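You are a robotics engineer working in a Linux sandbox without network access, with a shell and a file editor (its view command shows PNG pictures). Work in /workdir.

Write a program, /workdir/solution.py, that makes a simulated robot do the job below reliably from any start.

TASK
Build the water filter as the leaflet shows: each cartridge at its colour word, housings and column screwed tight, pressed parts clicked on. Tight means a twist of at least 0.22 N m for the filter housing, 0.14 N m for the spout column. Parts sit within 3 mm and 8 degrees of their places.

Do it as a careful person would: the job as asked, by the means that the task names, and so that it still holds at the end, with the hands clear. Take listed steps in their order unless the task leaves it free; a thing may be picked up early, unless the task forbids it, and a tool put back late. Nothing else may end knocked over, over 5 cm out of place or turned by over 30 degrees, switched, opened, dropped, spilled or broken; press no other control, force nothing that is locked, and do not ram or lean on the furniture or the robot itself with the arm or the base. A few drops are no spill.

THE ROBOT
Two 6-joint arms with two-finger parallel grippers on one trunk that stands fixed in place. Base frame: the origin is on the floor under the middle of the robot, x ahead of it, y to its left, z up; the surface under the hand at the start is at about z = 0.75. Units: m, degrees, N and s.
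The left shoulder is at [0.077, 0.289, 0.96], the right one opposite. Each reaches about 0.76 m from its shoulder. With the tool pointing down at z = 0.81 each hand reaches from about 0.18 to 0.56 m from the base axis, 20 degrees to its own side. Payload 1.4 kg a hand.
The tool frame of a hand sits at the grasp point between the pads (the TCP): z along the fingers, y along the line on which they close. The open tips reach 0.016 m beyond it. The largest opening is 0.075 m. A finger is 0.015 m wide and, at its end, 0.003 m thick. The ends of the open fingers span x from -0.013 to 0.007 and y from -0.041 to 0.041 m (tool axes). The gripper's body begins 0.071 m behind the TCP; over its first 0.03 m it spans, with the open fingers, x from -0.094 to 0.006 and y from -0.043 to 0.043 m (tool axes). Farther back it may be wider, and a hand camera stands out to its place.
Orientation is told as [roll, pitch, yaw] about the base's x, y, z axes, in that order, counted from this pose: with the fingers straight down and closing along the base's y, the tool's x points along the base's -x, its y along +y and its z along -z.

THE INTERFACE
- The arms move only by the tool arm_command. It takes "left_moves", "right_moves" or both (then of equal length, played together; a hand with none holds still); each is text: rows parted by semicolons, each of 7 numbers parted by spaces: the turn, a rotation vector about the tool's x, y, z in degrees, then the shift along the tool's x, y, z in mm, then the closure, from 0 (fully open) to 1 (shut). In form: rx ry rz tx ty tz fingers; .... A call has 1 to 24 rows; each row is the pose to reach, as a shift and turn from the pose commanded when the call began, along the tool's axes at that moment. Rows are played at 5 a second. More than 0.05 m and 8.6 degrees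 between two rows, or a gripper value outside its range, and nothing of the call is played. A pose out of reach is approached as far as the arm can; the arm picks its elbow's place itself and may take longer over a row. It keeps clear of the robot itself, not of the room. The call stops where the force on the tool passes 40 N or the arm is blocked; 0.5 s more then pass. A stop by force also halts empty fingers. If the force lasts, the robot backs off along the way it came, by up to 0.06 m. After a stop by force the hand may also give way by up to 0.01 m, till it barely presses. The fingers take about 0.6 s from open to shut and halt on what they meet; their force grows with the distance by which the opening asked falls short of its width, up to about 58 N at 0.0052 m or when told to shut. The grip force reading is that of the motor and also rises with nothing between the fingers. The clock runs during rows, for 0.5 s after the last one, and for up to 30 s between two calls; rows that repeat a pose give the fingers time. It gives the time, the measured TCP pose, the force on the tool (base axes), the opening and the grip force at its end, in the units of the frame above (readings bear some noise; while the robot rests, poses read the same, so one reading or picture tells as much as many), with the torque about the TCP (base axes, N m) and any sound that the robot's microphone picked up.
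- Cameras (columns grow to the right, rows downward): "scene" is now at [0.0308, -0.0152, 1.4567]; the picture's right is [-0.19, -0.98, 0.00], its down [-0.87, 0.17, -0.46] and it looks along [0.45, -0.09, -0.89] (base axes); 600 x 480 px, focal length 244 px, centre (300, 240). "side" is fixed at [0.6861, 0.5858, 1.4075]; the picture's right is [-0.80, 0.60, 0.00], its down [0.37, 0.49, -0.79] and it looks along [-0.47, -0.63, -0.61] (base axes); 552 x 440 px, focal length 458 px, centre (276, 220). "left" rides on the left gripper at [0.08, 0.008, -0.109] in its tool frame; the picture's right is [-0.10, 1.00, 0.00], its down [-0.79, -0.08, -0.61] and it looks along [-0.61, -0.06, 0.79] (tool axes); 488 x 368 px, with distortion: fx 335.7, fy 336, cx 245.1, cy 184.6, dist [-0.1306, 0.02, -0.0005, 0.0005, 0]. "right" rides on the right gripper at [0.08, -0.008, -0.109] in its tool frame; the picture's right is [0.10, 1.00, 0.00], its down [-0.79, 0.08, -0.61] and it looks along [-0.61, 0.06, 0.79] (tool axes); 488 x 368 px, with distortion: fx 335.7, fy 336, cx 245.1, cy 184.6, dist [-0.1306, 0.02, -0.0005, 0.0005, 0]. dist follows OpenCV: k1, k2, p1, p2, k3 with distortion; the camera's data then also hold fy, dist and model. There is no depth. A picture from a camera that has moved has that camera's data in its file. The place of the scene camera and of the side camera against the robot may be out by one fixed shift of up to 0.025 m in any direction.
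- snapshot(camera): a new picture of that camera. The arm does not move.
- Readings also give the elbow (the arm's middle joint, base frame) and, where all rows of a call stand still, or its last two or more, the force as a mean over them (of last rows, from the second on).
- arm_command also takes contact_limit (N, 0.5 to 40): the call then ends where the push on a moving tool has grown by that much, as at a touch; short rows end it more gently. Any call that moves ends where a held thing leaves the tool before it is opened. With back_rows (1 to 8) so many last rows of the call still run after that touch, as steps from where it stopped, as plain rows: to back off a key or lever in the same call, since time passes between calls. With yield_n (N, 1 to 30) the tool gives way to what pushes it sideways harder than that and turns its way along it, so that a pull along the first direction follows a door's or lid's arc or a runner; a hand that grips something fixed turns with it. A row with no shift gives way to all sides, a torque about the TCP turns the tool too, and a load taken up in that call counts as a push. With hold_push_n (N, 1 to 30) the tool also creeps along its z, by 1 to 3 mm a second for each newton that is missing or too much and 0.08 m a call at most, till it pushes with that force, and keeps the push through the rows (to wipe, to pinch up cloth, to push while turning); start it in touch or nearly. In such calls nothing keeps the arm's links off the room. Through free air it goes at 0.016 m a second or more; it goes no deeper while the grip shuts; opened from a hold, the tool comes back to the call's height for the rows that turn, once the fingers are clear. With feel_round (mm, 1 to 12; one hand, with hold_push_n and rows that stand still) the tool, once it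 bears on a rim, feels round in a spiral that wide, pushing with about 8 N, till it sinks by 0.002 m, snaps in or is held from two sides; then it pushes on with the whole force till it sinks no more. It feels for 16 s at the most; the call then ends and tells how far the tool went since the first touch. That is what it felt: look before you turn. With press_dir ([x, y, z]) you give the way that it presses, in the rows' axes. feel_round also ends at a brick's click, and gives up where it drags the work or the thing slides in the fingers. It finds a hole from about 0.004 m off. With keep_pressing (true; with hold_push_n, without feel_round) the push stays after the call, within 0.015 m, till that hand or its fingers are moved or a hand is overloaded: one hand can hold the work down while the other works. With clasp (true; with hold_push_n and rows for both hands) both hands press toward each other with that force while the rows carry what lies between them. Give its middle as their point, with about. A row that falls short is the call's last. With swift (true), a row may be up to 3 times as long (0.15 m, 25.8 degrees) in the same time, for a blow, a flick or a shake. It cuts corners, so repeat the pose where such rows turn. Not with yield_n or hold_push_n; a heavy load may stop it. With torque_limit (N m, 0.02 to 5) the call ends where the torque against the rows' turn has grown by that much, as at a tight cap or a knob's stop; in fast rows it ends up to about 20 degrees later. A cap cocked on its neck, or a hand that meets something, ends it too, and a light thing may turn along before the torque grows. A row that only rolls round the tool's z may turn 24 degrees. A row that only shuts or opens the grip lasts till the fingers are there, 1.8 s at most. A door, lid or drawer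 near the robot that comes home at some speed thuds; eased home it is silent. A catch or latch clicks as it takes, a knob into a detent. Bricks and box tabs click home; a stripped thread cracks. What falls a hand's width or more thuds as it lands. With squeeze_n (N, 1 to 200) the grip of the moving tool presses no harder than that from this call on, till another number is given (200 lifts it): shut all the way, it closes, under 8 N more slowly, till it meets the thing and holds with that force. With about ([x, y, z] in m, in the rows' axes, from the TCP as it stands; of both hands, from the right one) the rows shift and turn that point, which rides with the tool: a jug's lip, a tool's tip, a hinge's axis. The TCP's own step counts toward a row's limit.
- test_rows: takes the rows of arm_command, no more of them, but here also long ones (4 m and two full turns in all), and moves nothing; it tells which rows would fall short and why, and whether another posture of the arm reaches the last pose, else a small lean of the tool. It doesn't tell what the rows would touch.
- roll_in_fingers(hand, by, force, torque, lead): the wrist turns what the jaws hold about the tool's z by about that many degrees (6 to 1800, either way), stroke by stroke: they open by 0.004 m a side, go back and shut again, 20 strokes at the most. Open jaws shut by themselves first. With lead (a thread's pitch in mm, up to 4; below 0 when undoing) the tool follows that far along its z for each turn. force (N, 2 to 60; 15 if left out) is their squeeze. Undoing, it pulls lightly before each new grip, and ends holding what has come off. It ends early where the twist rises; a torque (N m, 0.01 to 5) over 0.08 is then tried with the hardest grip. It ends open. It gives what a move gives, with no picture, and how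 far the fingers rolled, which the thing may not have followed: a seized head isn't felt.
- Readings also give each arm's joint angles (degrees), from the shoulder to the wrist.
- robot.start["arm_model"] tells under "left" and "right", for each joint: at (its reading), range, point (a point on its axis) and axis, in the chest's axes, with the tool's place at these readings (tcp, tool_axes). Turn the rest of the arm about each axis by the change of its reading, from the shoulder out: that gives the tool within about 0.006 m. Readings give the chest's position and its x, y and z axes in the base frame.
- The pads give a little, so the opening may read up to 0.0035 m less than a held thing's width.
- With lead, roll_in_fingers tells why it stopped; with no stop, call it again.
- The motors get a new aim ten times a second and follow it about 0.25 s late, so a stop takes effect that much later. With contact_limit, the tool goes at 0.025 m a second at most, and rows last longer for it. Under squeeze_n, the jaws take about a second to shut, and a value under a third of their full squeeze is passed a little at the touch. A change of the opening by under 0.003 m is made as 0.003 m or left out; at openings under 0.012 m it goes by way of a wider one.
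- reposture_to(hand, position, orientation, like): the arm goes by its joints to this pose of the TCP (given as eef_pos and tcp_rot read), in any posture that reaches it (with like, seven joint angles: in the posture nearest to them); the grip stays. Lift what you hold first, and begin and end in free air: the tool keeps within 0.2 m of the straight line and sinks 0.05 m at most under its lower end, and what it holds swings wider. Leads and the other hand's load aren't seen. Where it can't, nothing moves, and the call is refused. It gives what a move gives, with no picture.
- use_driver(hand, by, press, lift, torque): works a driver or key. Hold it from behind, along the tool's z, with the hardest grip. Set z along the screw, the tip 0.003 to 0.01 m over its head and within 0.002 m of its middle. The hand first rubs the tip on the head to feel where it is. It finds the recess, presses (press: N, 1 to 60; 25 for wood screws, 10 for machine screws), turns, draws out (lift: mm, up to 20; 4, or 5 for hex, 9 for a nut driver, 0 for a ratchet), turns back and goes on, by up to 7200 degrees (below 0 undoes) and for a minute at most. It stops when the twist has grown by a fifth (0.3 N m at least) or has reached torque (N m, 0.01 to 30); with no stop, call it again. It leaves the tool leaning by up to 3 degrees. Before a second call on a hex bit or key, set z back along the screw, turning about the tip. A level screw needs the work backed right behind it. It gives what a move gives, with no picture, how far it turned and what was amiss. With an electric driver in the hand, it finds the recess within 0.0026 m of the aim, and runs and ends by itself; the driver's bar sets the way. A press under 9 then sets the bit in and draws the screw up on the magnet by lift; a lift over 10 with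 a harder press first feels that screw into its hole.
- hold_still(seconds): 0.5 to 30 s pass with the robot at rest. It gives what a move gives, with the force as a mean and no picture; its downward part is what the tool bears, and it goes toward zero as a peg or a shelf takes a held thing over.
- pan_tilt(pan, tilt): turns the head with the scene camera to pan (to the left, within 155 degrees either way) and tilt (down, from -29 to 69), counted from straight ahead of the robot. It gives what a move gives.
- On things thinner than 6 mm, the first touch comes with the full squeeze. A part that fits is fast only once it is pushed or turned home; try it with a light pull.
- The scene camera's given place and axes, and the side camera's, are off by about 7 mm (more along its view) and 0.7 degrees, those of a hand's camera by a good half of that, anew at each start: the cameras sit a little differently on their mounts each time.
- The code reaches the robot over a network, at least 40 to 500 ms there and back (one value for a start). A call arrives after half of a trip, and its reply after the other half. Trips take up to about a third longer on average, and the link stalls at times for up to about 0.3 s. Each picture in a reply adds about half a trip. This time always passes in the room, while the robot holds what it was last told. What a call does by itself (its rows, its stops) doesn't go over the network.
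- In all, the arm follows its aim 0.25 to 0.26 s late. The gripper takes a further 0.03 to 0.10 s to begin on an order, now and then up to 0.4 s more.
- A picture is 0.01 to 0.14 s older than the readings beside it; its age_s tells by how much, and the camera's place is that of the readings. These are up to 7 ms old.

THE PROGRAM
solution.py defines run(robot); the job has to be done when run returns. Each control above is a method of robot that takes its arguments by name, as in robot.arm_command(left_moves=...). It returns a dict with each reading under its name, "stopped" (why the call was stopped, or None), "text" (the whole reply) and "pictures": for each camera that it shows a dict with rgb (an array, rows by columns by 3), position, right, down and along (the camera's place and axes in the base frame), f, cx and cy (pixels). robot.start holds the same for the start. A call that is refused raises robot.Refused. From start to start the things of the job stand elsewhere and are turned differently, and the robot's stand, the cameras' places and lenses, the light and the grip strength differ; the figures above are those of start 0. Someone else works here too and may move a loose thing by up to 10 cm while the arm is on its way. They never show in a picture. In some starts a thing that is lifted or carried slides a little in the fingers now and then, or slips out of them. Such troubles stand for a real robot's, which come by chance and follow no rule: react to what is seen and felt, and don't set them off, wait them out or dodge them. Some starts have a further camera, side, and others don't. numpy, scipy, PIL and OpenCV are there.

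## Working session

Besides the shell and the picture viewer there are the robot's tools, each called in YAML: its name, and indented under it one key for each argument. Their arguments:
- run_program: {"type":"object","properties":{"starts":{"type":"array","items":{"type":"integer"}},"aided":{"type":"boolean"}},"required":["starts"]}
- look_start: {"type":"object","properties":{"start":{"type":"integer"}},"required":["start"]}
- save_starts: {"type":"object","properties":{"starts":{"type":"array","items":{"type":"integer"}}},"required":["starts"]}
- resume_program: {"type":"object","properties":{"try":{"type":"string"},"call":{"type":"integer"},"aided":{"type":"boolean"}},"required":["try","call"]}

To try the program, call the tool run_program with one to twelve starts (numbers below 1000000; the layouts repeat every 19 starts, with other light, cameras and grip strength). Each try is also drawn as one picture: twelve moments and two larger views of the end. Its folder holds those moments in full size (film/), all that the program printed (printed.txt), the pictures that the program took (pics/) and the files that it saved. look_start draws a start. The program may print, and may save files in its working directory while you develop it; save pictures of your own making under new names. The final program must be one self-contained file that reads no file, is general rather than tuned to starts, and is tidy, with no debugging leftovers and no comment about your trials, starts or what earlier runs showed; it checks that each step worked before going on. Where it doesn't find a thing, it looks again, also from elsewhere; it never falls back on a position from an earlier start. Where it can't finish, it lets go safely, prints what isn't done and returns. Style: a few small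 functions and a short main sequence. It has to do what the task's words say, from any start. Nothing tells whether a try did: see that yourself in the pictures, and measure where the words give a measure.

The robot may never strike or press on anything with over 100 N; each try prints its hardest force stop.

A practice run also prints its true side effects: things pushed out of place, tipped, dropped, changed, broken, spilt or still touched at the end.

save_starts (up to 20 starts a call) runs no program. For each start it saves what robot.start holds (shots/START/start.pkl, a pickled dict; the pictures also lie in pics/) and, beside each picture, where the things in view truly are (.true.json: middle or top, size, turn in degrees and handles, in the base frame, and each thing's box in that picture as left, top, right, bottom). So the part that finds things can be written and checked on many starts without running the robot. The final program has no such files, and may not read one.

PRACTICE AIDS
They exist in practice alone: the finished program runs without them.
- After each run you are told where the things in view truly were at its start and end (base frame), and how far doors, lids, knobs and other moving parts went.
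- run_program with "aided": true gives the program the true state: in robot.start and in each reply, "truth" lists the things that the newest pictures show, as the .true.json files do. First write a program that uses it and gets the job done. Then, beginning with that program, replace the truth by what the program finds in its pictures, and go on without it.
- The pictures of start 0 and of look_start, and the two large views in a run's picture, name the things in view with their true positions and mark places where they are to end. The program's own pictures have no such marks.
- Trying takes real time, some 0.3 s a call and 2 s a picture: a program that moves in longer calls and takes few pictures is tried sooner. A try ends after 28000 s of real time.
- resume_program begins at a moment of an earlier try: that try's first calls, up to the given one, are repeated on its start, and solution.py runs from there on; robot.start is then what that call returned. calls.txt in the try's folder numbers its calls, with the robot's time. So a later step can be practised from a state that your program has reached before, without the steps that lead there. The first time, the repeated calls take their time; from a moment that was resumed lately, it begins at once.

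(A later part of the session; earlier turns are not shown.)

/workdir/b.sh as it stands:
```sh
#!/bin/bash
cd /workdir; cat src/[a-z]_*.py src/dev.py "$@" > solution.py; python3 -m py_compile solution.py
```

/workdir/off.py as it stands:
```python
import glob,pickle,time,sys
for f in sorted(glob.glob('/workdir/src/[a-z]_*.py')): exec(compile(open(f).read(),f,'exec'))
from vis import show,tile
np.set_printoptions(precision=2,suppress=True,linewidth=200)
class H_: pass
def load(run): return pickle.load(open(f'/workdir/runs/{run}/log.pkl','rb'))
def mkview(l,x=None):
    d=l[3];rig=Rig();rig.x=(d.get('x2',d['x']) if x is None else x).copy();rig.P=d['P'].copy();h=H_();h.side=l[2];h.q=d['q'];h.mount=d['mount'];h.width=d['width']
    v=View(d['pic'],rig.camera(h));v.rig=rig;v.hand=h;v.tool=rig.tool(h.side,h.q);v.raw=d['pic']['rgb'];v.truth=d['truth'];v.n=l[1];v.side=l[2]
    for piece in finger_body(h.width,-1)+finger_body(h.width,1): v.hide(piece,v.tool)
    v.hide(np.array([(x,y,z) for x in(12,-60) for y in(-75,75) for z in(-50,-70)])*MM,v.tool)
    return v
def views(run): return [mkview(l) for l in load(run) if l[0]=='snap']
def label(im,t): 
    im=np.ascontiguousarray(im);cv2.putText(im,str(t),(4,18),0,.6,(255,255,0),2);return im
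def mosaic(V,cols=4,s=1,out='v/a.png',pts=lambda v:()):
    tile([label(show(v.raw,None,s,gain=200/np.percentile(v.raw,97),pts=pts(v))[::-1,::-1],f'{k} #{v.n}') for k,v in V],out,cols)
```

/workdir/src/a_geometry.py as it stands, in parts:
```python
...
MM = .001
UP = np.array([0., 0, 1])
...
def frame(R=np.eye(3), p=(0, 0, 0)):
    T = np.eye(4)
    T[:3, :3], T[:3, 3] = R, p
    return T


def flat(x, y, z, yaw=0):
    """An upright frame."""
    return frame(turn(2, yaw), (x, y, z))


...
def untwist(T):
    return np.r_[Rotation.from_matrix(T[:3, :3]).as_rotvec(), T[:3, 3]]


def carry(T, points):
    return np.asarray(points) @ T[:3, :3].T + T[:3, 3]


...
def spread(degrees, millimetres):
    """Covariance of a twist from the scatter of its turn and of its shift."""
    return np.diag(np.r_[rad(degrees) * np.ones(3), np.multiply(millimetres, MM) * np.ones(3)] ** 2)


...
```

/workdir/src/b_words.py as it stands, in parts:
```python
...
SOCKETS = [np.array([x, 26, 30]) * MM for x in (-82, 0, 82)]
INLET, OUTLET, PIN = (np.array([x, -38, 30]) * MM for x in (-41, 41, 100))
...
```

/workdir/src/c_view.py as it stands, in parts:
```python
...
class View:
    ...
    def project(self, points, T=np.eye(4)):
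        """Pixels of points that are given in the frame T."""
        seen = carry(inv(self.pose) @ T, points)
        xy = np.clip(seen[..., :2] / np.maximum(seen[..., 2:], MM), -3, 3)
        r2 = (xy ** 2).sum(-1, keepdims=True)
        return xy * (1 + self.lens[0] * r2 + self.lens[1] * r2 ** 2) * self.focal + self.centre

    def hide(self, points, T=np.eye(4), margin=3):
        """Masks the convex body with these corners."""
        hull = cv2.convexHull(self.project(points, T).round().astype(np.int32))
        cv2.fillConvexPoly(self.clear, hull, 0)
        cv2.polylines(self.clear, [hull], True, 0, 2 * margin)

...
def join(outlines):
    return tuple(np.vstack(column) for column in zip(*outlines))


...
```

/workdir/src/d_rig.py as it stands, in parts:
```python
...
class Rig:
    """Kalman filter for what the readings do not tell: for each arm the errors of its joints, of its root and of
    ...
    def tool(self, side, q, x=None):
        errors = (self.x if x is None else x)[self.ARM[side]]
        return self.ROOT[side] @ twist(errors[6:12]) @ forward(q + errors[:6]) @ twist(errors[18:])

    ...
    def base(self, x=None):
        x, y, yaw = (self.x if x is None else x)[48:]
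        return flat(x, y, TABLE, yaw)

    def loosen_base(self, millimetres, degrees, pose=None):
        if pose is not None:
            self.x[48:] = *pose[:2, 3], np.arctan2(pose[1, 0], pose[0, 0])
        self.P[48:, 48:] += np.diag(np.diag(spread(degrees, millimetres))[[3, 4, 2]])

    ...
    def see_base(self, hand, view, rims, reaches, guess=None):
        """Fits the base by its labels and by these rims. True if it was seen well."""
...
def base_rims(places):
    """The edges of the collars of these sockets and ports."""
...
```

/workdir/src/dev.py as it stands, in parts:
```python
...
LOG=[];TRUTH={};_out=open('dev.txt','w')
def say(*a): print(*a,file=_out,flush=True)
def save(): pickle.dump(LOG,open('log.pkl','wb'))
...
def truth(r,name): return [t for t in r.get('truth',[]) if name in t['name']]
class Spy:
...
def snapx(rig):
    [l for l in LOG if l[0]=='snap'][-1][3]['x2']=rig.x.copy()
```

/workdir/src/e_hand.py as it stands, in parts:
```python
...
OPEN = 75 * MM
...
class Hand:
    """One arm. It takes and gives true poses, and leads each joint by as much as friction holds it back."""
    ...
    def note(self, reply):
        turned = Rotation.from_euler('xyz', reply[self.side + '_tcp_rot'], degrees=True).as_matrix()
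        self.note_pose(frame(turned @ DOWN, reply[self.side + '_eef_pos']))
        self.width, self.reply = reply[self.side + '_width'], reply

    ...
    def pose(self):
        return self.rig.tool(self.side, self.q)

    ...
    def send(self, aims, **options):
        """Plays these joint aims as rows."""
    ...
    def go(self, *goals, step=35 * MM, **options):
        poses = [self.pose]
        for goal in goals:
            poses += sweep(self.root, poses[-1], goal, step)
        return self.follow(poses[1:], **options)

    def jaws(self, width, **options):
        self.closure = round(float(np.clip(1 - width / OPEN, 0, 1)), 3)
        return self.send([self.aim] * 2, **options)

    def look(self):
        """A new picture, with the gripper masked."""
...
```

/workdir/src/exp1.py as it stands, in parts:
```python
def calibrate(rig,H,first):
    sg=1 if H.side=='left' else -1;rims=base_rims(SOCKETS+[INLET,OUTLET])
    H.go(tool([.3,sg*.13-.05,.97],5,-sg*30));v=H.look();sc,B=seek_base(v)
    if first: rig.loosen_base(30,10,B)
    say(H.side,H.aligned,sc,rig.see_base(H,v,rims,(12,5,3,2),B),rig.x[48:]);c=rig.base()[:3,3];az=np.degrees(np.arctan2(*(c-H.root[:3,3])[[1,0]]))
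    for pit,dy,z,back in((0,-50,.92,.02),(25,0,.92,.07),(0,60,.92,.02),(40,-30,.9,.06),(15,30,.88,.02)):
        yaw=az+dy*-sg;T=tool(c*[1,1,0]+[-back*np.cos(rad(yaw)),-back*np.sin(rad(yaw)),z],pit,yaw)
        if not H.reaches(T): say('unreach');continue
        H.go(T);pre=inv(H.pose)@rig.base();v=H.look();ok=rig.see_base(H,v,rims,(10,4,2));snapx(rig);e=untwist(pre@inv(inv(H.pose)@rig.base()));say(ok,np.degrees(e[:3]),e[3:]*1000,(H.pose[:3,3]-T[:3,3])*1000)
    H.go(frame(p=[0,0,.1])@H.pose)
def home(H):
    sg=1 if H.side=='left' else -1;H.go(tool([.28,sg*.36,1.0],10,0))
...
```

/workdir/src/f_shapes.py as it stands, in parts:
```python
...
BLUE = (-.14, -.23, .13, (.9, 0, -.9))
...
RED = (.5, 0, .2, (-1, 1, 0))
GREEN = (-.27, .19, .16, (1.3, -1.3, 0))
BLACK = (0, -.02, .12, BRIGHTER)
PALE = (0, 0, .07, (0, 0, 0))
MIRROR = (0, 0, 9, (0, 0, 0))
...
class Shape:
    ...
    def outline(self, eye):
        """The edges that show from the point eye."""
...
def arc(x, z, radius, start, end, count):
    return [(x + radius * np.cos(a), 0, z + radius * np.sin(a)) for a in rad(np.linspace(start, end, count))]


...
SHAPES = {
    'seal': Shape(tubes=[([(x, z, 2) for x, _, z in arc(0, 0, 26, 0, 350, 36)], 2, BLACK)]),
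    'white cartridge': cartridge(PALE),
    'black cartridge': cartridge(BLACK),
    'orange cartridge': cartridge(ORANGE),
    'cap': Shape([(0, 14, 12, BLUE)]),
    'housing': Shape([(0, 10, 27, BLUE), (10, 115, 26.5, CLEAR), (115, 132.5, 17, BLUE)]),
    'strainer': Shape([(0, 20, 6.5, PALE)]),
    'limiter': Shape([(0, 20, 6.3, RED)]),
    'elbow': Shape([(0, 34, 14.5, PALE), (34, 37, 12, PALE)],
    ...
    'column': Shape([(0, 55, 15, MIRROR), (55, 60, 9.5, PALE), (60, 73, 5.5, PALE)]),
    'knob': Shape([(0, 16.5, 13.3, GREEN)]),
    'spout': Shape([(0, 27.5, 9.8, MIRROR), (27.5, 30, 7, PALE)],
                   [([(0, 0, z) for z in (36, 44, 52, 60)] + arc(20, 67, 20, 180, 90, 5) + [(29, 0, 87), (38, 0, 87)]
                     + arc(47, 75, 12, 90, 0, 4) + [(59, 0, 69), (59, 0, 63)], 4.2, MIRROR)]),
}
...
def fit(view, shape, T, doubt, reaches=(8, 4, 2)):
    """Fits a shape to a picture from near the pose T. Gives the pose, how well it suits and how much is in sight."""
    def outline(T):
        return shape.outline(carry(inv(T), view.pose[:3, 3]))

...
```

View /workdir/v/a.png

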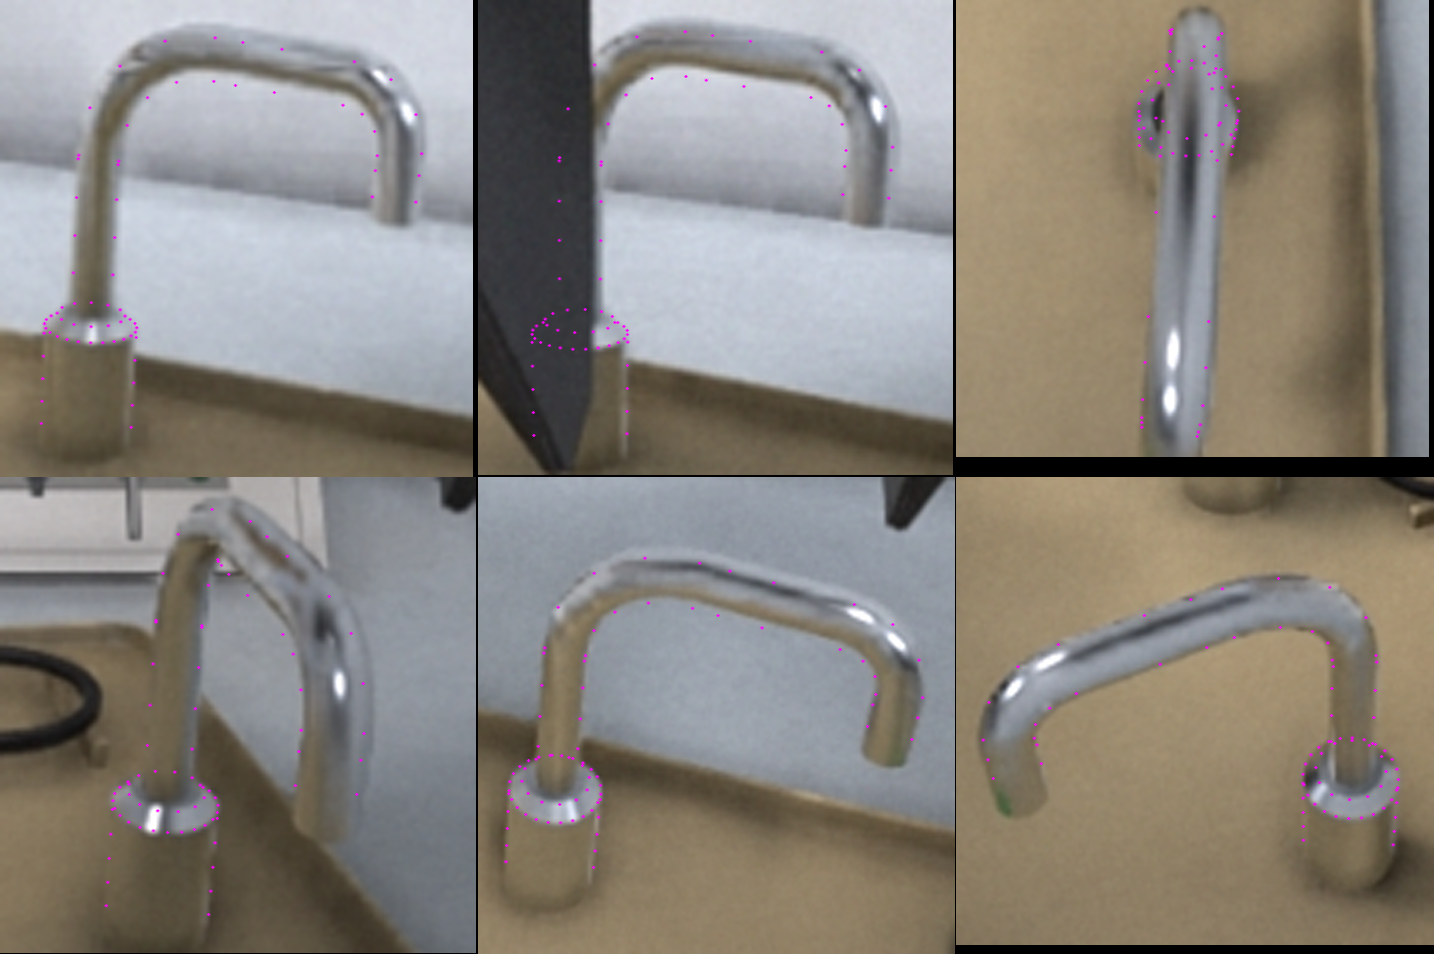

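```bash
cd /workdir && python3 - <<'E'
p='src/f_shapes.py';s=open(p).read()
s=s.replace("""[([(0, 0, z) for z in (36, 44, 52, 60)] + arc(20, 67, 20, 180, 90, 5) + [(29, 0, 87), (38, 0, 87)]
                     + arc(47, 75, 12, 90, 0, 4) + [(59, 0, 69), (59, 0, 63)], 4.2, MIRROR)]""","""[([(0, 0, z) for z in (36, 44, 52, 60)] + arc(21, 67.5, 21, 180, 90, 5) + [(31, 0, 88.5), (40, 0, 88.5)]
                     + arc(50, 75.5, 13, 90, 0, 4) + [(63, 0, 70), (63, 0, 65)], 4.2, MIRROR)]""")
s=s.replace("(0, 27.5, 9.8, MIRROR), (27.5, 30, 7, PALE)","(0, 27, 9.6, MIRROR), (27, 29.5, 7, PALE)")
s=s.replace("(0, 14, 12, BLUE)","(.8, 13.7, 11.8, BLUE)").replace("(0, 20, 6.5, PALE)","(1, 19.5, 6.4, PALE)").replace("(0, 20, 6.3, RED)","(1, 19.7, 6.2, RED)").replace("(0, 16.5, 13.3, GREEN)","(.7, 16, 13, GREEN)")
s=s.replace("arc(0, 0, 26, 0, 350, 36)], 2, BLACK)","arc(0, 0, 25.8, 0, 350, 36)], 2.15, BLACK)")
open(p,'w').write(s)
E
python3 - <<'E'
s=open('/workdir/src/exp1.py').read().split('def run')[0].replace("(0,-50,.92,.02)","(10,-50,.92,.06)")
open('/workdir/src/explib.py','w').write(s+'''
RIMS=base_rims(SOCKETS+[INLET,OUTLET])
def up(T,z): return frame(p=[0,0,z])@T
def over(T,z): return up(T,max(0,z-T[2,3]))
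def azim(H,p): return np.degrees(np.arctan2(*(np.array(p[:2])-H.root[:2,3])[::-1]))
def deg(T): x=untwist(T);return np.r_[np.degrees(x[:3]),x[3:]*1000].round(1)
def lean(T): return np.degrees(T[:2,2]).round(1)
def pick(H,name,p,g,pitch,yaw,squeeze,safe=.96,opening=None,doubt=spread((1,1,8),(6,6,1.5)),pyaw=np.pi):
    sh=SHAPES[name];T=flat(*p,pyaw);gp=lambda T:tool(carry(T,[0,0,g]),pitch,yaw)@frame(p=[0,0,-.01])
    H.closure=0;hover=up(gp(T),sh.height-g+.03)
    H.go(over(H.pose,safe),over(hover,safe),hover);v=H.look();T1,q,s=fit(v,sh,T,doubt,(14,8,4,2));say(name,'seen',q,s,(T1[:3,3]-p)*1000,lean(T1))
    if q<.25: raise RuntimeError('not seen')
    T=flat(*T1[:3,3],np.arctan2(T1[1,0],T1[0,0]))
    if opening: H.jaws(opening)
    H.go(up(gp(T),.015),step=.02);H.go(gp(T),step=.008);say(' at grasp',(H.pose[:3,3]-gp(T)[:3,3])*1000)
    r=H.jaws(0,squeeze_n=squeeze);r=H.send([H.aim]*5);say(' width',H.width,r[H.side+'_gripper_force'])
    H.held=inv(H.pose)@T;H.held[1,3]=0;H.shape=sh
    H.go(up(H.pose,.04),step=.015);inhand(H)
def inhand(H):
    v=H.look();T,q,s=fit(v,H.shape,H.pose@H.held,spread((3,3,5),(3,3,2)));new=inv(H.pose)@T;say(' in hand q %.2f seen %.2f'%(q,s),deg(new@inv(H.held)),'lean',lean(T),'width',H.width)
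    LOG[-1][3]['fit']=(H.shape,T)
    if q>.2:H.held=new
    v.hide(H.shape.corners,T);return v
def aimat(H,place,z,pitch,yaw):
    R=tool([0,0,0],pitch,yaw)[:3,:3];a=(R@H.held[:3,2]);ax=np.cross(a,UP);R=Rotation.from_rotvec(ax).as_matrix()@R
    return frame(R,carry(H.rig.base(),place)+UP*z-R@H.held[:3,3])
def off(H,place): return (carry(inv(H.rig.base())@H.pose@H.held,[0,0,0])-place)*1000
def bring(H,place,z,pitch,yaw,safe=.96,rims=RIMS,tol=1,dxy=(0,0,0)):
    T=aimat(H,place,z+.012,pitch,yaw);H.go(over(H.pose,safe),over(T,safe),T)
    H.rig.loosen_base(1,.4);b0=H.rig.base();v=inhand(H);ok=H.rig.see_base(H,v,rims,(8,4,2));snapx(H.rig);say(' base',ok,deg(inv(b0)@H.rig.base()),'off',off(H,place))
    place=place+np.array(dxy)*MM;T=aimat(H,place,z,pitch,yaw)
    for k in range(6):
        H.go(T,step=.006);e=off(H,place);say('  off',e,lean(H.pose@H.held))
        if norm(e[:2])<tol:break
        if k<5:H.go(up(T,.008))
def state(H,place,tag):
    r=H.reply;say(' ',tag,off(H,place),'lean',lean(H.pose@H.held),'F',r[H.side+'_ft_force'],r[H.side+'_ft_torque'],'w',H.width,'stop',r['stopped'])
def press(H,n,rows=10,**k):
    d=H.pose[:3,:3].T@-UP
    return H.send([H.aim]*rows,hold_push_n=n,press_dir=[round(float(x),4) for x in d],**k)
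def leave(H,opening,dz=.05):
    H.jaws(opening);H.send([H.aim]*2);T=up(H.pose,dz);H.go(T,step=.015);say('  left',(H.pose[:3,3]-T[:3,3])*1000)
def tr(H,*names):
    H.look()
    for n in names: say('  truth',[(t['name'],t['centre'],t['yaw'],t['tilt'],t['foot_top_z']) for t in truth({'truth':H.robot.truth},n)])
def mark(L,R): LOG.append(('mark',L.robot.n,L.rig.x.copy(),L.rig.P.copy(),[dict((k,v) for k,v in vars(H).items() if k in('way','read','q','closure','trust','aligned','aim','mount','held')) for H in(L,R)]));say('MARK',L.robot.n)
def resume(robot,blob):
    robot=Spy(robot);n,x,P,hs=pickle.loads(zlib.decompress(base64.b85decode(blob)));robot.n=n;rig=Rig();rig.x,rig.P=x,P;out=[]
    for side,d in zip(('left','right'),hs):
        H=Hand.__new__(Hand);H.robot,H.rig,H.side,H.root=robot,rig,side,Rig.ROOT[side];vars(H).update(d)
        if side+'_width' in robot.start: H.note(robot.start)
        else: H.width=OPEN*(1-H.closure)
        out.append(H)
    return robot,rig,*out
def run(robot):
    try: main(robot)
    except Exception: say(traceback.format_exc());print('EXC')
    for l in LOG:
        if l[0]=='snap' and 'fit' in l[3]: l[3]['fit']=([k for k,v in SHAPES.items() if v is l[3]['fit'][0]][0],l[3]['fit'][1])
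    save()
''')
E
cat > blob.py <<'E'
import pickle,sys,zlib,base64
L=pickle.load(open(f'/workdir/runs/{sys.argv[1]}/log.pkl','rb'));m=[l for l in L if l[0]=='mark' and l[1]==int(sys.argv[2])][0]
open('/workdir/src/blob.py','w').write('BLOB=%r\n'%base64.b85encode(zlib.compress(pickle.dumps(m[1:]))))
E
cat > src/exp2.py <<'E'
def main(robot):
    robot=Spy(robot);rig=Rig();L=Hand(robot,rig,'left');R=Hand(robot,rig,'right')
    home(L);calibrate(rig,R,True);home(R);calibrate(rig,L,False);home(L);mark(L,R)
    for p,S,sq in(((.505,-.245,.761),SOCKETS[2],2),((.505,-.335,.761),SOCKETS[1],5),((.505,-.425,.761),SOCKETS[0],1)):
        pick(R,'seal',p,.002,15,azim(R,p),sq,safe=.9,doubt=spread((5,5,1),(6,6,2)))
        c=carry(rig.base(),S);pit=15 if S is not SOCKETS[0] else 25;yaw=azim(R,c)
        bring(R,S,.017,pit,yaw,safe=.89);R.go(aimat(R,S,.003,pit,yaw),step=.003,contact_limit=4);state(R,S,'down');inhand(R)
        leave(R,.075);tr(R,'seal');mark(L,R)
    home(R)
    p=(.4,.165,.754);S=SOCKETS[1];pick(L,'black cartridge',p,.07,25,azim(L,p),30,opening=.06);yaw=azim(L,carry(rig.base(),S))
    bring(L,S,.023,25,yaw,safe=.93);L.go(aimat(L,S,-.003,25,yaw),step=.003,contact_limit=5);state(L,S,'down')
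    for n in(5,10,20): press(L,n);state(L,S,f'press {n}')
    inhand(L);leave(L,.06,.08);tr(L,'carbon','base');mark(L,R)
E
./b.sh src/explib.py src/exp2.py
```

```text
(no output)
```

run_program:
  starts: [4]
  aided: true

```text
start 4: the program ran to its end; ended at 218 s after 125 calls; force stops 0; side effects: none; picture: runs/007_start4/film.png
truly, at the start (base frame, m): filter base middle [0.45, -0.04, 0.776], turned -90.0 degrees; housing seal middle [0.505, -0.245, 0.763], turned -90.0 degrees; sediment cartridge middle [0.39, 0.289, 0.808], turned -13.0 degrees; cartridge cap middle [0.305, 0.345, 0.761], turned -90.0 degrees; housing seal middle [0.505, -0.335, 0.763], turned -90.0 degrees; carbon cartridge middle [0.4, 0.165, 0.808], turned -90.0 degrees; cartridge cap middle [0.305, 0.255, 0.761], turned -90.0 degrees; housing seal middle [0.505, -0.425, 0.763], turned -90.0 degrees; mineral cartridge middle [0.4, 0.345, 0.808], turned -90.0 degrees; cartridge cap middle [0.305, 0.165, 0.761], turned -90.0 degrees; inlet strainer middle [0.305, -0.235, 0.764], turned -90.0 degrees; flow limiter middle [0.4, -0.235, 0.764], turned -90.0 degrees; filter housing middle [0.623, 0.341, 0.816], turned 94.0 degrees; filter housing middle [0.5, 0.255, 0.82], turned -90.0 degrees; filter housing middle [0.5, 0.165, 0.82], turned -90.0 degrees; inlet elbow middle [0.313, -0.3, 0.772], turned -90.0 degrees
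truly, at the end (base frame, m): filter base middle [0.45, -0.04, 0.776], turned -90.0 degrees; housing seal middle [0.51, -0.241, 0.763], turned -92.0 degrees; sediment cartridge middle [0.39, 0.289, 0.808], turned -13.0 degrees; cartridge cap middle [0.305, 0.345, 0.761], turned -90.0 degrees; housing seal middle [0.506, -0.334, 0.763], turned -82.0 degrees; carbon cartridge middle [0.473, -0.041, 0.834], turned -108.0 degrees; cartridge cap middle [0.305, 0.255, 0.761], turned -90.0 degrees; housing seal middle [0.501, -0.422, 0.763], turned -91.0 degrees; mineral cartridge middle [0.4, 0.345, 0.808], turned -90.0 degrees; cartridge cap middle [0.305, 0.165, 0.761], turned -90.0 degrees; inlet strainer middle [0.299, -0.235, 0.764], turned -90.0 degrees; flow limiter middle [0.393, -0.234, 0.764], turned -89.0 degrees; filter housing middle [0.623, 0.341, 0.816], turned 94.0 degrees; filter housing middle [0.5, 0.255, 0.82], turned -90.0 degrees; filter housing middle [0.5, 0.165, 0.82], turned -90.0 degrees; inlet elbow middle [0.307, -0.3, 0.772], turned -90.0 degrees
```

```bash
cd /workdir && tail -n +13 runs/007_start4/dev.txt | cut -c1-260; cat >> off.py <<'E'
def fitted(run,sel=None,cols=4,s=1,out='v/a.png'):
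    S=[l for l in load(run) if l[0]=='snap'];V=[]
    for k,l in enumerate(S):
        if sel is None or k in sel: v=mkview(l);v.fit=l[3].get('fit');V.append((k,v))
    def pts(v):
        if not v.fit: return ()
        sh,T=SHAPES[v.fit[0]],v.fit[1];return [(v.project(sh.outline(carry(inv(T),v.pose[:3,3]))[0],T),(255,0,255))]
    mosaic(V,cols,s,out,pts);return len(S)
E
python3 -c "
from off import *
print(fitted('007_start4',range(10,30)))"
```

```text
MARK 27
seal seen 0.6138683607750205 1.0 [0.8  1.79 0.84] [0.3 0.6]
 at grasp [-1.69 -1.09 -0.33]
   #32 74s arm_command {'squeeze_n': 2}  
 width 0.0499 5.5
   #34 79s arm_command {} stopped in row 5 (right hand): the held thing left the tool; the commanded pose is now the measured one {'stopped in row 5 (right hand)': 'the held thing left the tool; the commanded pose is now the measured one'}
 in hand q 0.02 seen 0.75 [ 1.   0.4 -0.6 -2.   0.7 -0.1] lean [0.4 1.3] width 0.021
 in hand q 0.03 seen 0.79 [-0.4 -0.6 -0.5  0.2  1.   0. ] lean [-0.  -0.4] width 0.0
 base True [ 0.   0.  -0.   1.1 -0.4  0. ] off [-1.65 -1.62 28.02]
  off [-1.05 -0.74 25.38] [-0.2  0. ]
  off [-0.95 -0.66 24.97] [-0. -0.]
  off [-0.56 -0.36 25.16] [-0.  -0.1]
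   #43 91s arm_command {'contact_limit': 4} stopped in row 6 (right hand): the force on the tool changed by as much as was asked; the commanded pose now lies on the row's line, as far along as the tool got {'stopped in row 6 (right hand)': "the force on the to
  down [-0.37 -3.8  26.36] lean [ 0.9 -0.1] F [-0.6, -0.4, -0.2] [0.02, 0.04, 0.01] w 0.0 stop stopped in row 6 (right hand): the force on the tool changed by as much as was asked; the commanded pose now lies on the row's line, as far along as the tool got
 in hand q 0.04 seen 0.79 [-0.2 -1.9  0.4 -0.2  0.2 -0.2] lean [-0.9 -1.2] width 0.0
  left [ 1.07  0.   -4.59]
  truth [('housing seal', [0.514, -0.243, 0.763], -91.0, 0, [0.761, 0.765]), ('housing seal', [0.502, -0.334, 0.763], -89.0, 0, [0.761, 0.765]), ('housing seal', [0.503, -0.423, 0.763], -89.0, 0, [0.761, 0.765])]
MARK 48
seal seen 0.6326652793205558 1.0 [-2.09  1.42  0.35] [0.3 0.1]
 at grasp [0.7  0.23 1.13]
   #53 106s arm_command {'squeeze_n': 5}  
 width 0.0494 6.4
   #55 111s arm_command {} stopped in row 5 (right hand): the held thing left the tool; the commanded pose is now the measured one {'stopped in row 5 (right hand)': 'the held thing left the tool; the commanded pose is now the measured one'}
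 in hand q 0.01 seen 0.75 [-0.3 -0.3  0.  -1.2  1.4 -0. ] lean [-0.4 -0.2] width 0.0203
 in hand q 0.02 seen 0.81 [-0.3 -1.1  0.   0.9  1.2 -0.6] lean [-0.8 -1.2] width 0.0
 base True [ 0.   0.   0.1 -0.4  0.   0. ] off [ 0.39 -0.47 30.94]
  off [ 0.07 -0.9  26.22] [ 0.1 -0. ]
   #60 119s arm_command {'contact_limit': 4} stopped in row 5 (right hand): the force on the tool changed by as much as was asked; the commanded pose now lies on the row's line, as far along as the tool got {'stopped in row 5 (right hand)': "the force on the t
  down [ 2.15 -2.98 26.68] lean [0.6 0.5] F [-3.3, -2.1, 0.1] [0.04, -0.01, 0.05] w 0.0 stop stopped in row 5 (right hand): the force on the tool changed by as much as was asked; the commanded pose now lies on the row's line, as far along as the tool got
 in hand q 0.03 seen 0.79 [-0.5 -0.1 -0.4 -0.3  0.6  0. ] lean [ 0.7 -0. ] width 0.0
  left [-0.09 -0.06 -4.78]
  truth [('housing seal', [0.51, -0.242, 0.763], -92.0, 0, [0.761, 0.765]), ('housing seal', [0.506, -0.335, 0.763], -82.0, 0, [0.761, 0.765]), ('housing seal', [0.499, -0.423, 0.763], -89.0, 0, [0.761, 0.765])]
MARK 65
seal seen 0.5921390387877102 1.0 [-5.48  2.41  1.27] [-0.  -0.2]
 at grasp [-1.48  1.54  0.12]
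   #70 135s arm_command {'squeeze_n': 1}  
 width 0.0544 1.9
   #72 138s arm_command {} stopped in row 5 (right hand): the held thing left the tool; the commanded pose is now the measured one {'stopped in row 5 (right hand)': 'the held thing left the tool; the commanded pose is now the measured one'}
 in hand q 0.01 seen 0.58 [-0.2  0.7  0.3 -1.9 -0.1 -0.2] lean [ 0.9 -0.3] width 0.0438
 in hand q 0.03 seen 0.83 [-0.3 -1.1 -0.7  2.1 -1.4  0.4] lean [-0.3 -1.3] width 0.0
 base True [ 0.   0.  -0.1 -1.   0.7  0. ] off [-1.82 -2.62 30.56]
  off [-0.31 -2.11 25.1 ] [ 0.1 -0.5]
  off [-0.46 -2.05 24.43] [ 0.4 -0.1]
  off [-0.41 -1.89 24.91] [-0.1 -0.5]
  off [-0.37 -1.81 24.68] [ 0.1 -0.2]
  off [-0.53 -1.54 24.12] [0.4 0.1]
  off [-0.35 -1.51 23.78] [ 0.1 -0.2]
   #88 160s arm_command {'contact_limit': 4} stopped in row 3 (right hand): the force on the tool changed by as much as was asked; the commanded pose now lies on the row's line, as far along as the tool got {'stopped in row 3 (right hand)': "the force on the t
  down [ 0.55 -7.39 26.24] lean [ 1.3 -0. ] F [1.0, -0.1, 0.8] [-0.01, 0.02, 0.02] w 0.0 stop stopped in row 3 (right hand): the force on the tool changed by as much as was asked; the commanded pose now lies on the row's line, as far along as the tool got
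 in hand q 0.05 seen 0.79 [-0.7  0.6  0.4 -0.8 -2.1 -0.4] lean [ 2.  -0.5] width 0.0
  left [ -9.24  -8.63 -23.61]
  truth [('housing seal', [0.51, -0.241, 0.763], -92.0, 0, [0.761, 0.765]), ('housing seal', [0.506, -0.334, 0.763], -82.0, 0, [0.761, 0.765]), ('housing seal', [0.501, -0.422, 0.763], -91.0, 0, [0.761, 0.765])]
MARK 93
black cartridge seen 0.6101934722583768 0.8023255813953488 [ 0.63  2.02 -1.44] [-0.2 -0.1]
 at grasp [ 0.24 -0.45 -0.93]
   #100 181s arm_command {'squeeze_n': 30}  
 width 0.0371 26.3
 in hand q 0.55 seen 0.53 [-0.6  0.7  0.3 -0.6 -0.3  0.3] lean [ 0.7 -1. ] width 0.0371
 in hand q 0.57 seen 0.52 [-0.2  0.1  0.1 -0.1 -0.3  0.2] lean [ 0.3 -0.3] width 0.0371
 base True [ 0.   0.  -0.1  0.8  0.2  0. ] off [-0.49 -1.03 34.01]
  off [-1.3  -2.21 20.76] [ 0.2 -0.3]
  off [ 1.22  1.49 27.28] [-0.3  0.1]
  off [ 1.56  1.26 24.87] [-0.2  0.3]
  off [ 0.9   0.8  25.97] [-0.2  0.1]
  off [ 3.44  3.31 28.49] [-0.6  0.5]
  off [ 0.47  0.39 24.48] [-0.2  0.1]
   #117 205s arm_command {'contact_limit': 5}  
  down [0.21 0.25 0.63] lean [-0.4  0.2] F [0.0, 0.0, -0.2] [0.0, 0.01, -0.01] w 0.0371 stop None
   #118 207s arm_command {'hold_push_n': 5, 'press_dir': [0.4372, 0.013, 0.8993]}  
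  press 5 [ 0.92  0.66 -1.76] lean [-0.6  0.3] F [-0.1, -0.7, 4.2] [0.18, 0.17, 0.0] w 0.0371 stop None
   #119 210s arm_command {'hold_push_n': 10, 'press_dir': [0.4403, 0.0128, 0.8977]}  
  press 10 [ 2.96  2.92 -2.71] lean [-1.1  0.7] F [-0.5, 0.1, 8.8] [0.29, 0.1, 0.06] w 0.0371 stop None
   #120 212s arm_command {'hold_push_n': 20, 'press_dir': [0.4513, 0.0122, 0.8923]}  
  press 20 [ 4.27  4.27 -3.93] lean [-1.8  1.2] F [-2.9, 3.5, 15.9] [0.18, 0.14, -0.04] w 0.0371 stop None
 in hand q 0.27 seen 0.47 [ 0.9 -2.8 -0.4 -0.5  0.6 -2.6] lean [-3.3  3.8] width 0.0371
  left [ -2.86   3.76 -50.17]
  truth [('carbon cartridge', [0.473, -0.041, 0.834], -108.0, 0, [0.78, 0.888])]
  truth [('filter base', [0.45, -0.04, 0.776], -90.0, 0, [0.75, 0.801])]
MARK 125
31
```

View /workdir/v/a.png

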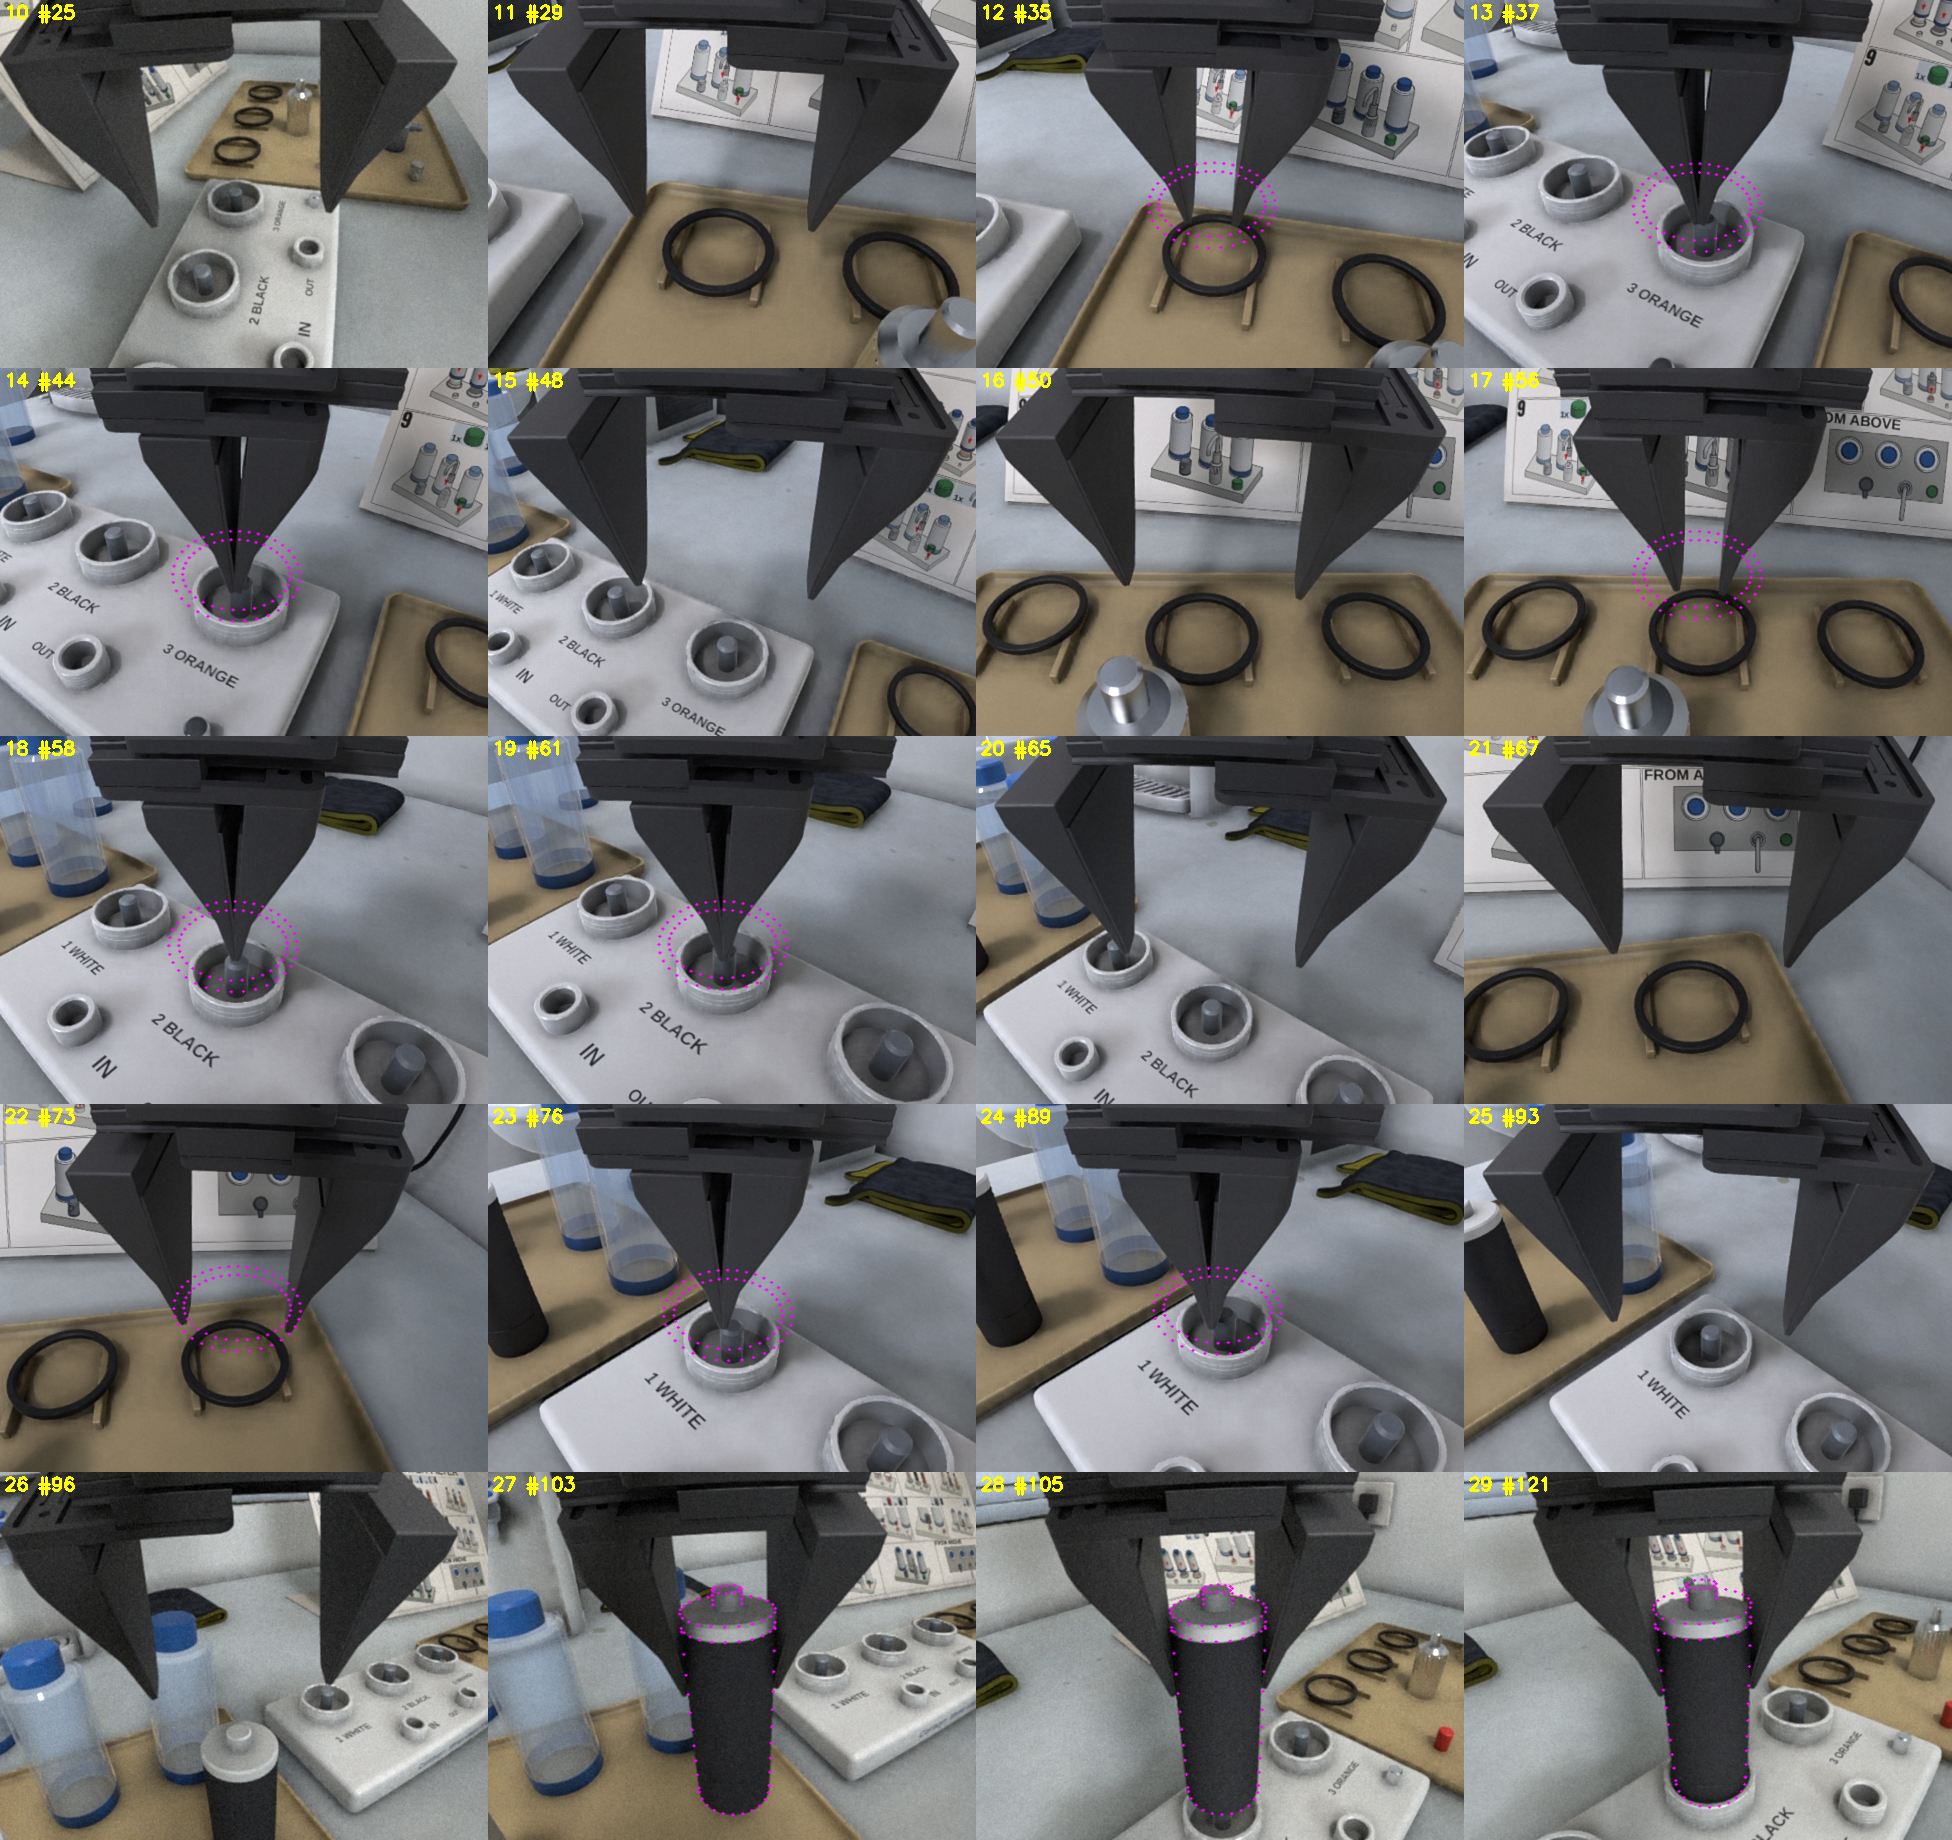

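```bash
cd /workdir && cat > calls.py <<'E'
import pickle,sys
L=pickle.load(open(f'/workdir/runs/{sys.argv[1]}/log.pkl','rb'));want=set()
for a in sys.argv[2:]:
    a=a.split('-');want|=set(range(int(a[0]),int(a[-1])+1))
for l in L:
    if l[0]=='call' and l[1] in want:
        k,r=l[3],l[4];side='left' if 'left_moves' in k or k.get('hand')=='left' else 'right';rows=k.get(side+'_moves','').split(';')
        print(l[1],r['time_s'],side[0],len(rows),' '.join('%.1f'%float(x) for x in rows[-1].split()),{a:b for a,b in k.items() if 'moves' not in a and a!='press_dir'} or '',r[side+'_eef_pos'],r[side+'_tcp_rot'],r[side+'_ft_force'],r[side+'_width'],r[side+'_gripper_force'],(r['stopped'] or '')[:60])
E
python3 calls.py 007_start4 30-34 42-47 70-72 86-92 116-125; python3 -c "
import pickle
L=pickle.load(open('/workdir/runs/007_start4/log.pkl','rb'))
print([l[4]['text'] for l in L if l[0]=='call' and l[1]==120][0])"
```

```text
30 70.0 r 2 0.1 -0.2 -0.2 1.9 2.5 15.3 0.0  [0.4998, -0.247, 0.7834] [1.6, -14.1, 8.4] [-0.1, -0.1, 0.7] 0.075 0.0 
31 71.2 r 3 0.0 -0.3 -0.2 1.5 0.6 12.8 0.0  [0.5013, -0.2465, 0.7726] [1.5, -14.5, 8.5] [1.6, -0.6, 0.3] 0.075 0.0 
32 74.4 r 2 -0.0 -0.0 -0.0 0.0 0.0 -0.0 1.0 {'squeeze_n': 2} [0.5016, -0.2457, 0.7711] [1.5, -14.6, 8.6] [-0.2, -0.8, 1.7] 0.0499 5.8 
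33 76.1 r 5 -0.0 -0.0 -0.0 0.0 0.0 -0.0 1.0  [0.5016, -0.2457, 0.7711] [1.5, -14.6, 8.6] [-1.4, 0.5, 1.4] 0.0499 5.5 
34 79.1 r 5 0.1 -1.7 -0.0 -18.8 0.5 -51.2 1.0  [0.5019, -0.2451, 0.8129] [1.4, -14.5, 8.6] [-2.2, -0.2, 0.0] 0.021 0.1 stopped in row 5 (right hand): the held thing left the tool;
42 88.9 r 3 0.8 0.4 0.0 6.6 -2.9 11.5 1.0  [0.4697, -0.1248, 0.8163] [1.8, -14.8, 24.9] [-2.6, 1.5, 12.6] 0.0 0.0 
43 90.8 r 11 0.0 -0.2 0.0 3.5 -0.7 19.4 1.0 {'contact_limit': 4} [0.4664, -0.125, 0.8176] [2.2, -14.0, 24.9] [-0.6, -0.4, -0.2] 0.0 0.0 stopped in row 6 (right hand): the force on the tool changed
45 92.5 r 2 0.0 -0.0 0.0 0.0 -0.0 0.0 0.0  [0.4678, -0.1244, 0.8177] [2.1, -14.4, 25.0] [-1.0, 0.6, 0.8] 0.0746 0.1 
46 93.6 r 2 0.0 -0.0 0.0 0.0 -0.0 0.0 0.0  [0.4678, -0.1244, 0.8177] [2.1, -14.4, 25.0] [0.2, 0.0, -0.1] 0.0746 0.0 
47 95.5 r 6 0.1 -1.4 -0.1 -17.3 1.6 -56.1 0.0  [0.4684, -0.125, 0.8632] [2.1, -14.6, 25.0] [0.3, -0.6, -0.4] 0.0746 0.1 
70 134.6 r 2 -0.0 -0.0 -0.0 -0.0 0.0 0.0 1.0 {'squeeze_n': 1} [0.4956, -0.4223, 0.7711] [1.3, -14.4, -13.7] [-1.0, -0.8, 0.2] 0.0544 2.9 
71 136.3 r 5 -0.0 -0.0 -0.0 -0.0 0.0 0.0 1.0  [0.4956, -0.4223, 0.771] [1.3, -14.4, -13.7] [-0.7, 0.4, 0.6] 0.0544 1.9 
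72 138.0 r 5 0.1 -1.8 -0.1 -19.4 0.9 -51.5 1.0  [0.4951, -0.4216, 0.8101] [1.2, -14.3, -13.4] [-1.9, -1.1, -0.4] 0.0438 0.0 stopped in row 5 (right hand): the held thing left the tool;
86 157.5 r 2 0.2 -1.9 -0.1 -8.0 -0.2 -13.2 1.0  [0.4699, 0.0384, 0.8186] [1.9, -15.0, 41.2] [-1.7, 0.7, 8.6] 0.0 13.7 
87 158.8 r 3 0.1 0.5 0.1 3.0 -1.2 16.6 1.0  [0.4698, 0.0383, 0.8174] [1.9, -14.8, 41.2] [-7.3, -3.4, 10.3] 0.0 14.4 
88 160.0 r 10 0.1 0.8 -0.0 9.0 -1.0 21.5 1.0 {'contact_limit': 4} [0.4641, 0.0374, 0.82] [2.6, -13.8, 41.1] [1.0, -0.1, 0.8] 0.0 13.7 stopped in row 3 (right hand): the force on the tool changed
90 161.9 r 2 0.0 -0.0 0.0 -0.0 0.0 -0.0 0.0  [0.4661, 0.0393, 0.8199] [2.6, -14.3, 41.1] [-1.0, -1.1, 0.8] 0.0749 0.1 
91 163.0 r 2 0.0 -0.0 0.0 -0.0 0.0 -0.0 0.0  [0.4661, 0.0393, 0.8199] [2.6, -14.3, 41.1] [-0.4, 0.0, 0.0] 0.0749 0.1 
92 164.9 r 6 -0.2 5.8 0.3 13.6 1.3 -24.6 0.0  [0.4565, 0.0302, 0.8463] [2.5, -10.6, 41.1] [0.1, -0.9, -0.1] 0.0749 0.2 
116 201.3 l 3 0.0 1.9 -0.7 14.6 0.0 20.9 1.0  [0.4677, -0.0395, 0.8872] [-3.4, -26.4, -36.5] [0.1, 0.1, -0.2] 0.0371 27.0 
117 204.6 l 13 0.0 0.0 -0.0 11.4 1.2 23.4 1.0 {'contact_limit': 5} [0.4674, -0.0397, 0.8633] [-3.3, -26.6, -36.5] [0.0, 0.0, -0.2] 0.0371 26.4 
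118 207.2 l 10 0.0 -0.0 -0.0 0.0 -0.0 0.0 1.0 {'hold_push_n': 5} [0.4676, -0.0403, 0.8609] [-3.3, -26.8, -36.5] [-0.1, -0.7, 4.2] 0.0371 27.3 
119 209.9 l 10 0.0 -0.0 -0.0 0.0 0.0 0.0 1.0 {'hold_push_n': 10} [0.4691, -0.0418, 0.8599] [-3.3, -27.5, -36.5] [-0.5, 0.1, 8.8] 0.0371 26.8 
120 212.5 l 10 0.0 -0.0 -0.0 -0.0 -0.0 0.0 1.0 {'hold_push_n': 20} [0.4696, -0.0425, 0.8586] [-3.3, -28.3, -36.5] [-2.9, 3.5, 15.9] 0.0371 26.4 
122 214.1 l 2 -0.0 0.0 -0.0 0.0 0.0 -0.0 0.2  [0.4655, -0.0391, 0.8213] [-3.3, -26.0, -36.5] [-0.6, 0.2, 1.7] 0.0602 0.1 
123 215.1 l 2 -0.0 0.0 -0.0 0.0 0.0 -0.0 0.2  [0.4655, -0.0391, 0.8212] [-3.3, -26.0, -36.5] [-1.1, 1.1, 0.9] 0.0602 0.1 
124 217.4 l 8 -0.2 1.3 -0.0 -20.5 2.3 -48.8 0.2  [0.4633, -0.0337, 0.851] [-3.1, -23.4, -36.4] [-0.2, -0.2, -1.6] 0.0602 0.0 
time_s: 212.5
left_eef_pos: [0.4696, -0.0425, 0.8586]
left_tcp_rot: [-3.3, -28.3, -36.5]
left_ft_force: [-2.9, 3.5, 15.9]
left_mean force: [-2.38, 2.25, 15.94]
left_ft_torque: [0.18, 0.14, -0.04]
left_width: 0.0371
left_gripper_force: 26.4
left_joint angles: [39.1, 46.4, 0.0, 69.1, 36.1, 87.9, 2.3]
left_elbow: [0.224, 0.1669, 1.142]
right_eef_pos: [0.2759, -0.3611, 1.0021]
right_tcp_rot: [0.2, -9.9, 1.5]
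right_ft_force: [0.7, -0.2, -1.2]
right_mean force: [0.56, 0.2, 0.14]
right_ft_torque: [-0.03, 0.0, 0.0]
right_width: 0.0749
right_gripper_force: 0.1
right_joint angles: [-14.9, -9.7, 0.0, 107.6, 72.7, 87.1, -16.1]
right_elbow: [0.0359, -0.2941, 1.2199]
left joints allow a turn about the tool's z of: [120.0, -110.0]
chest position: [-0.0003, 0.0001, 0.9598]
chest axes: [[1.0, 0.0, 0.0004], [0.0, 1.0, -0.0001], [-0.0004, 0.0001, 1.0]]
```

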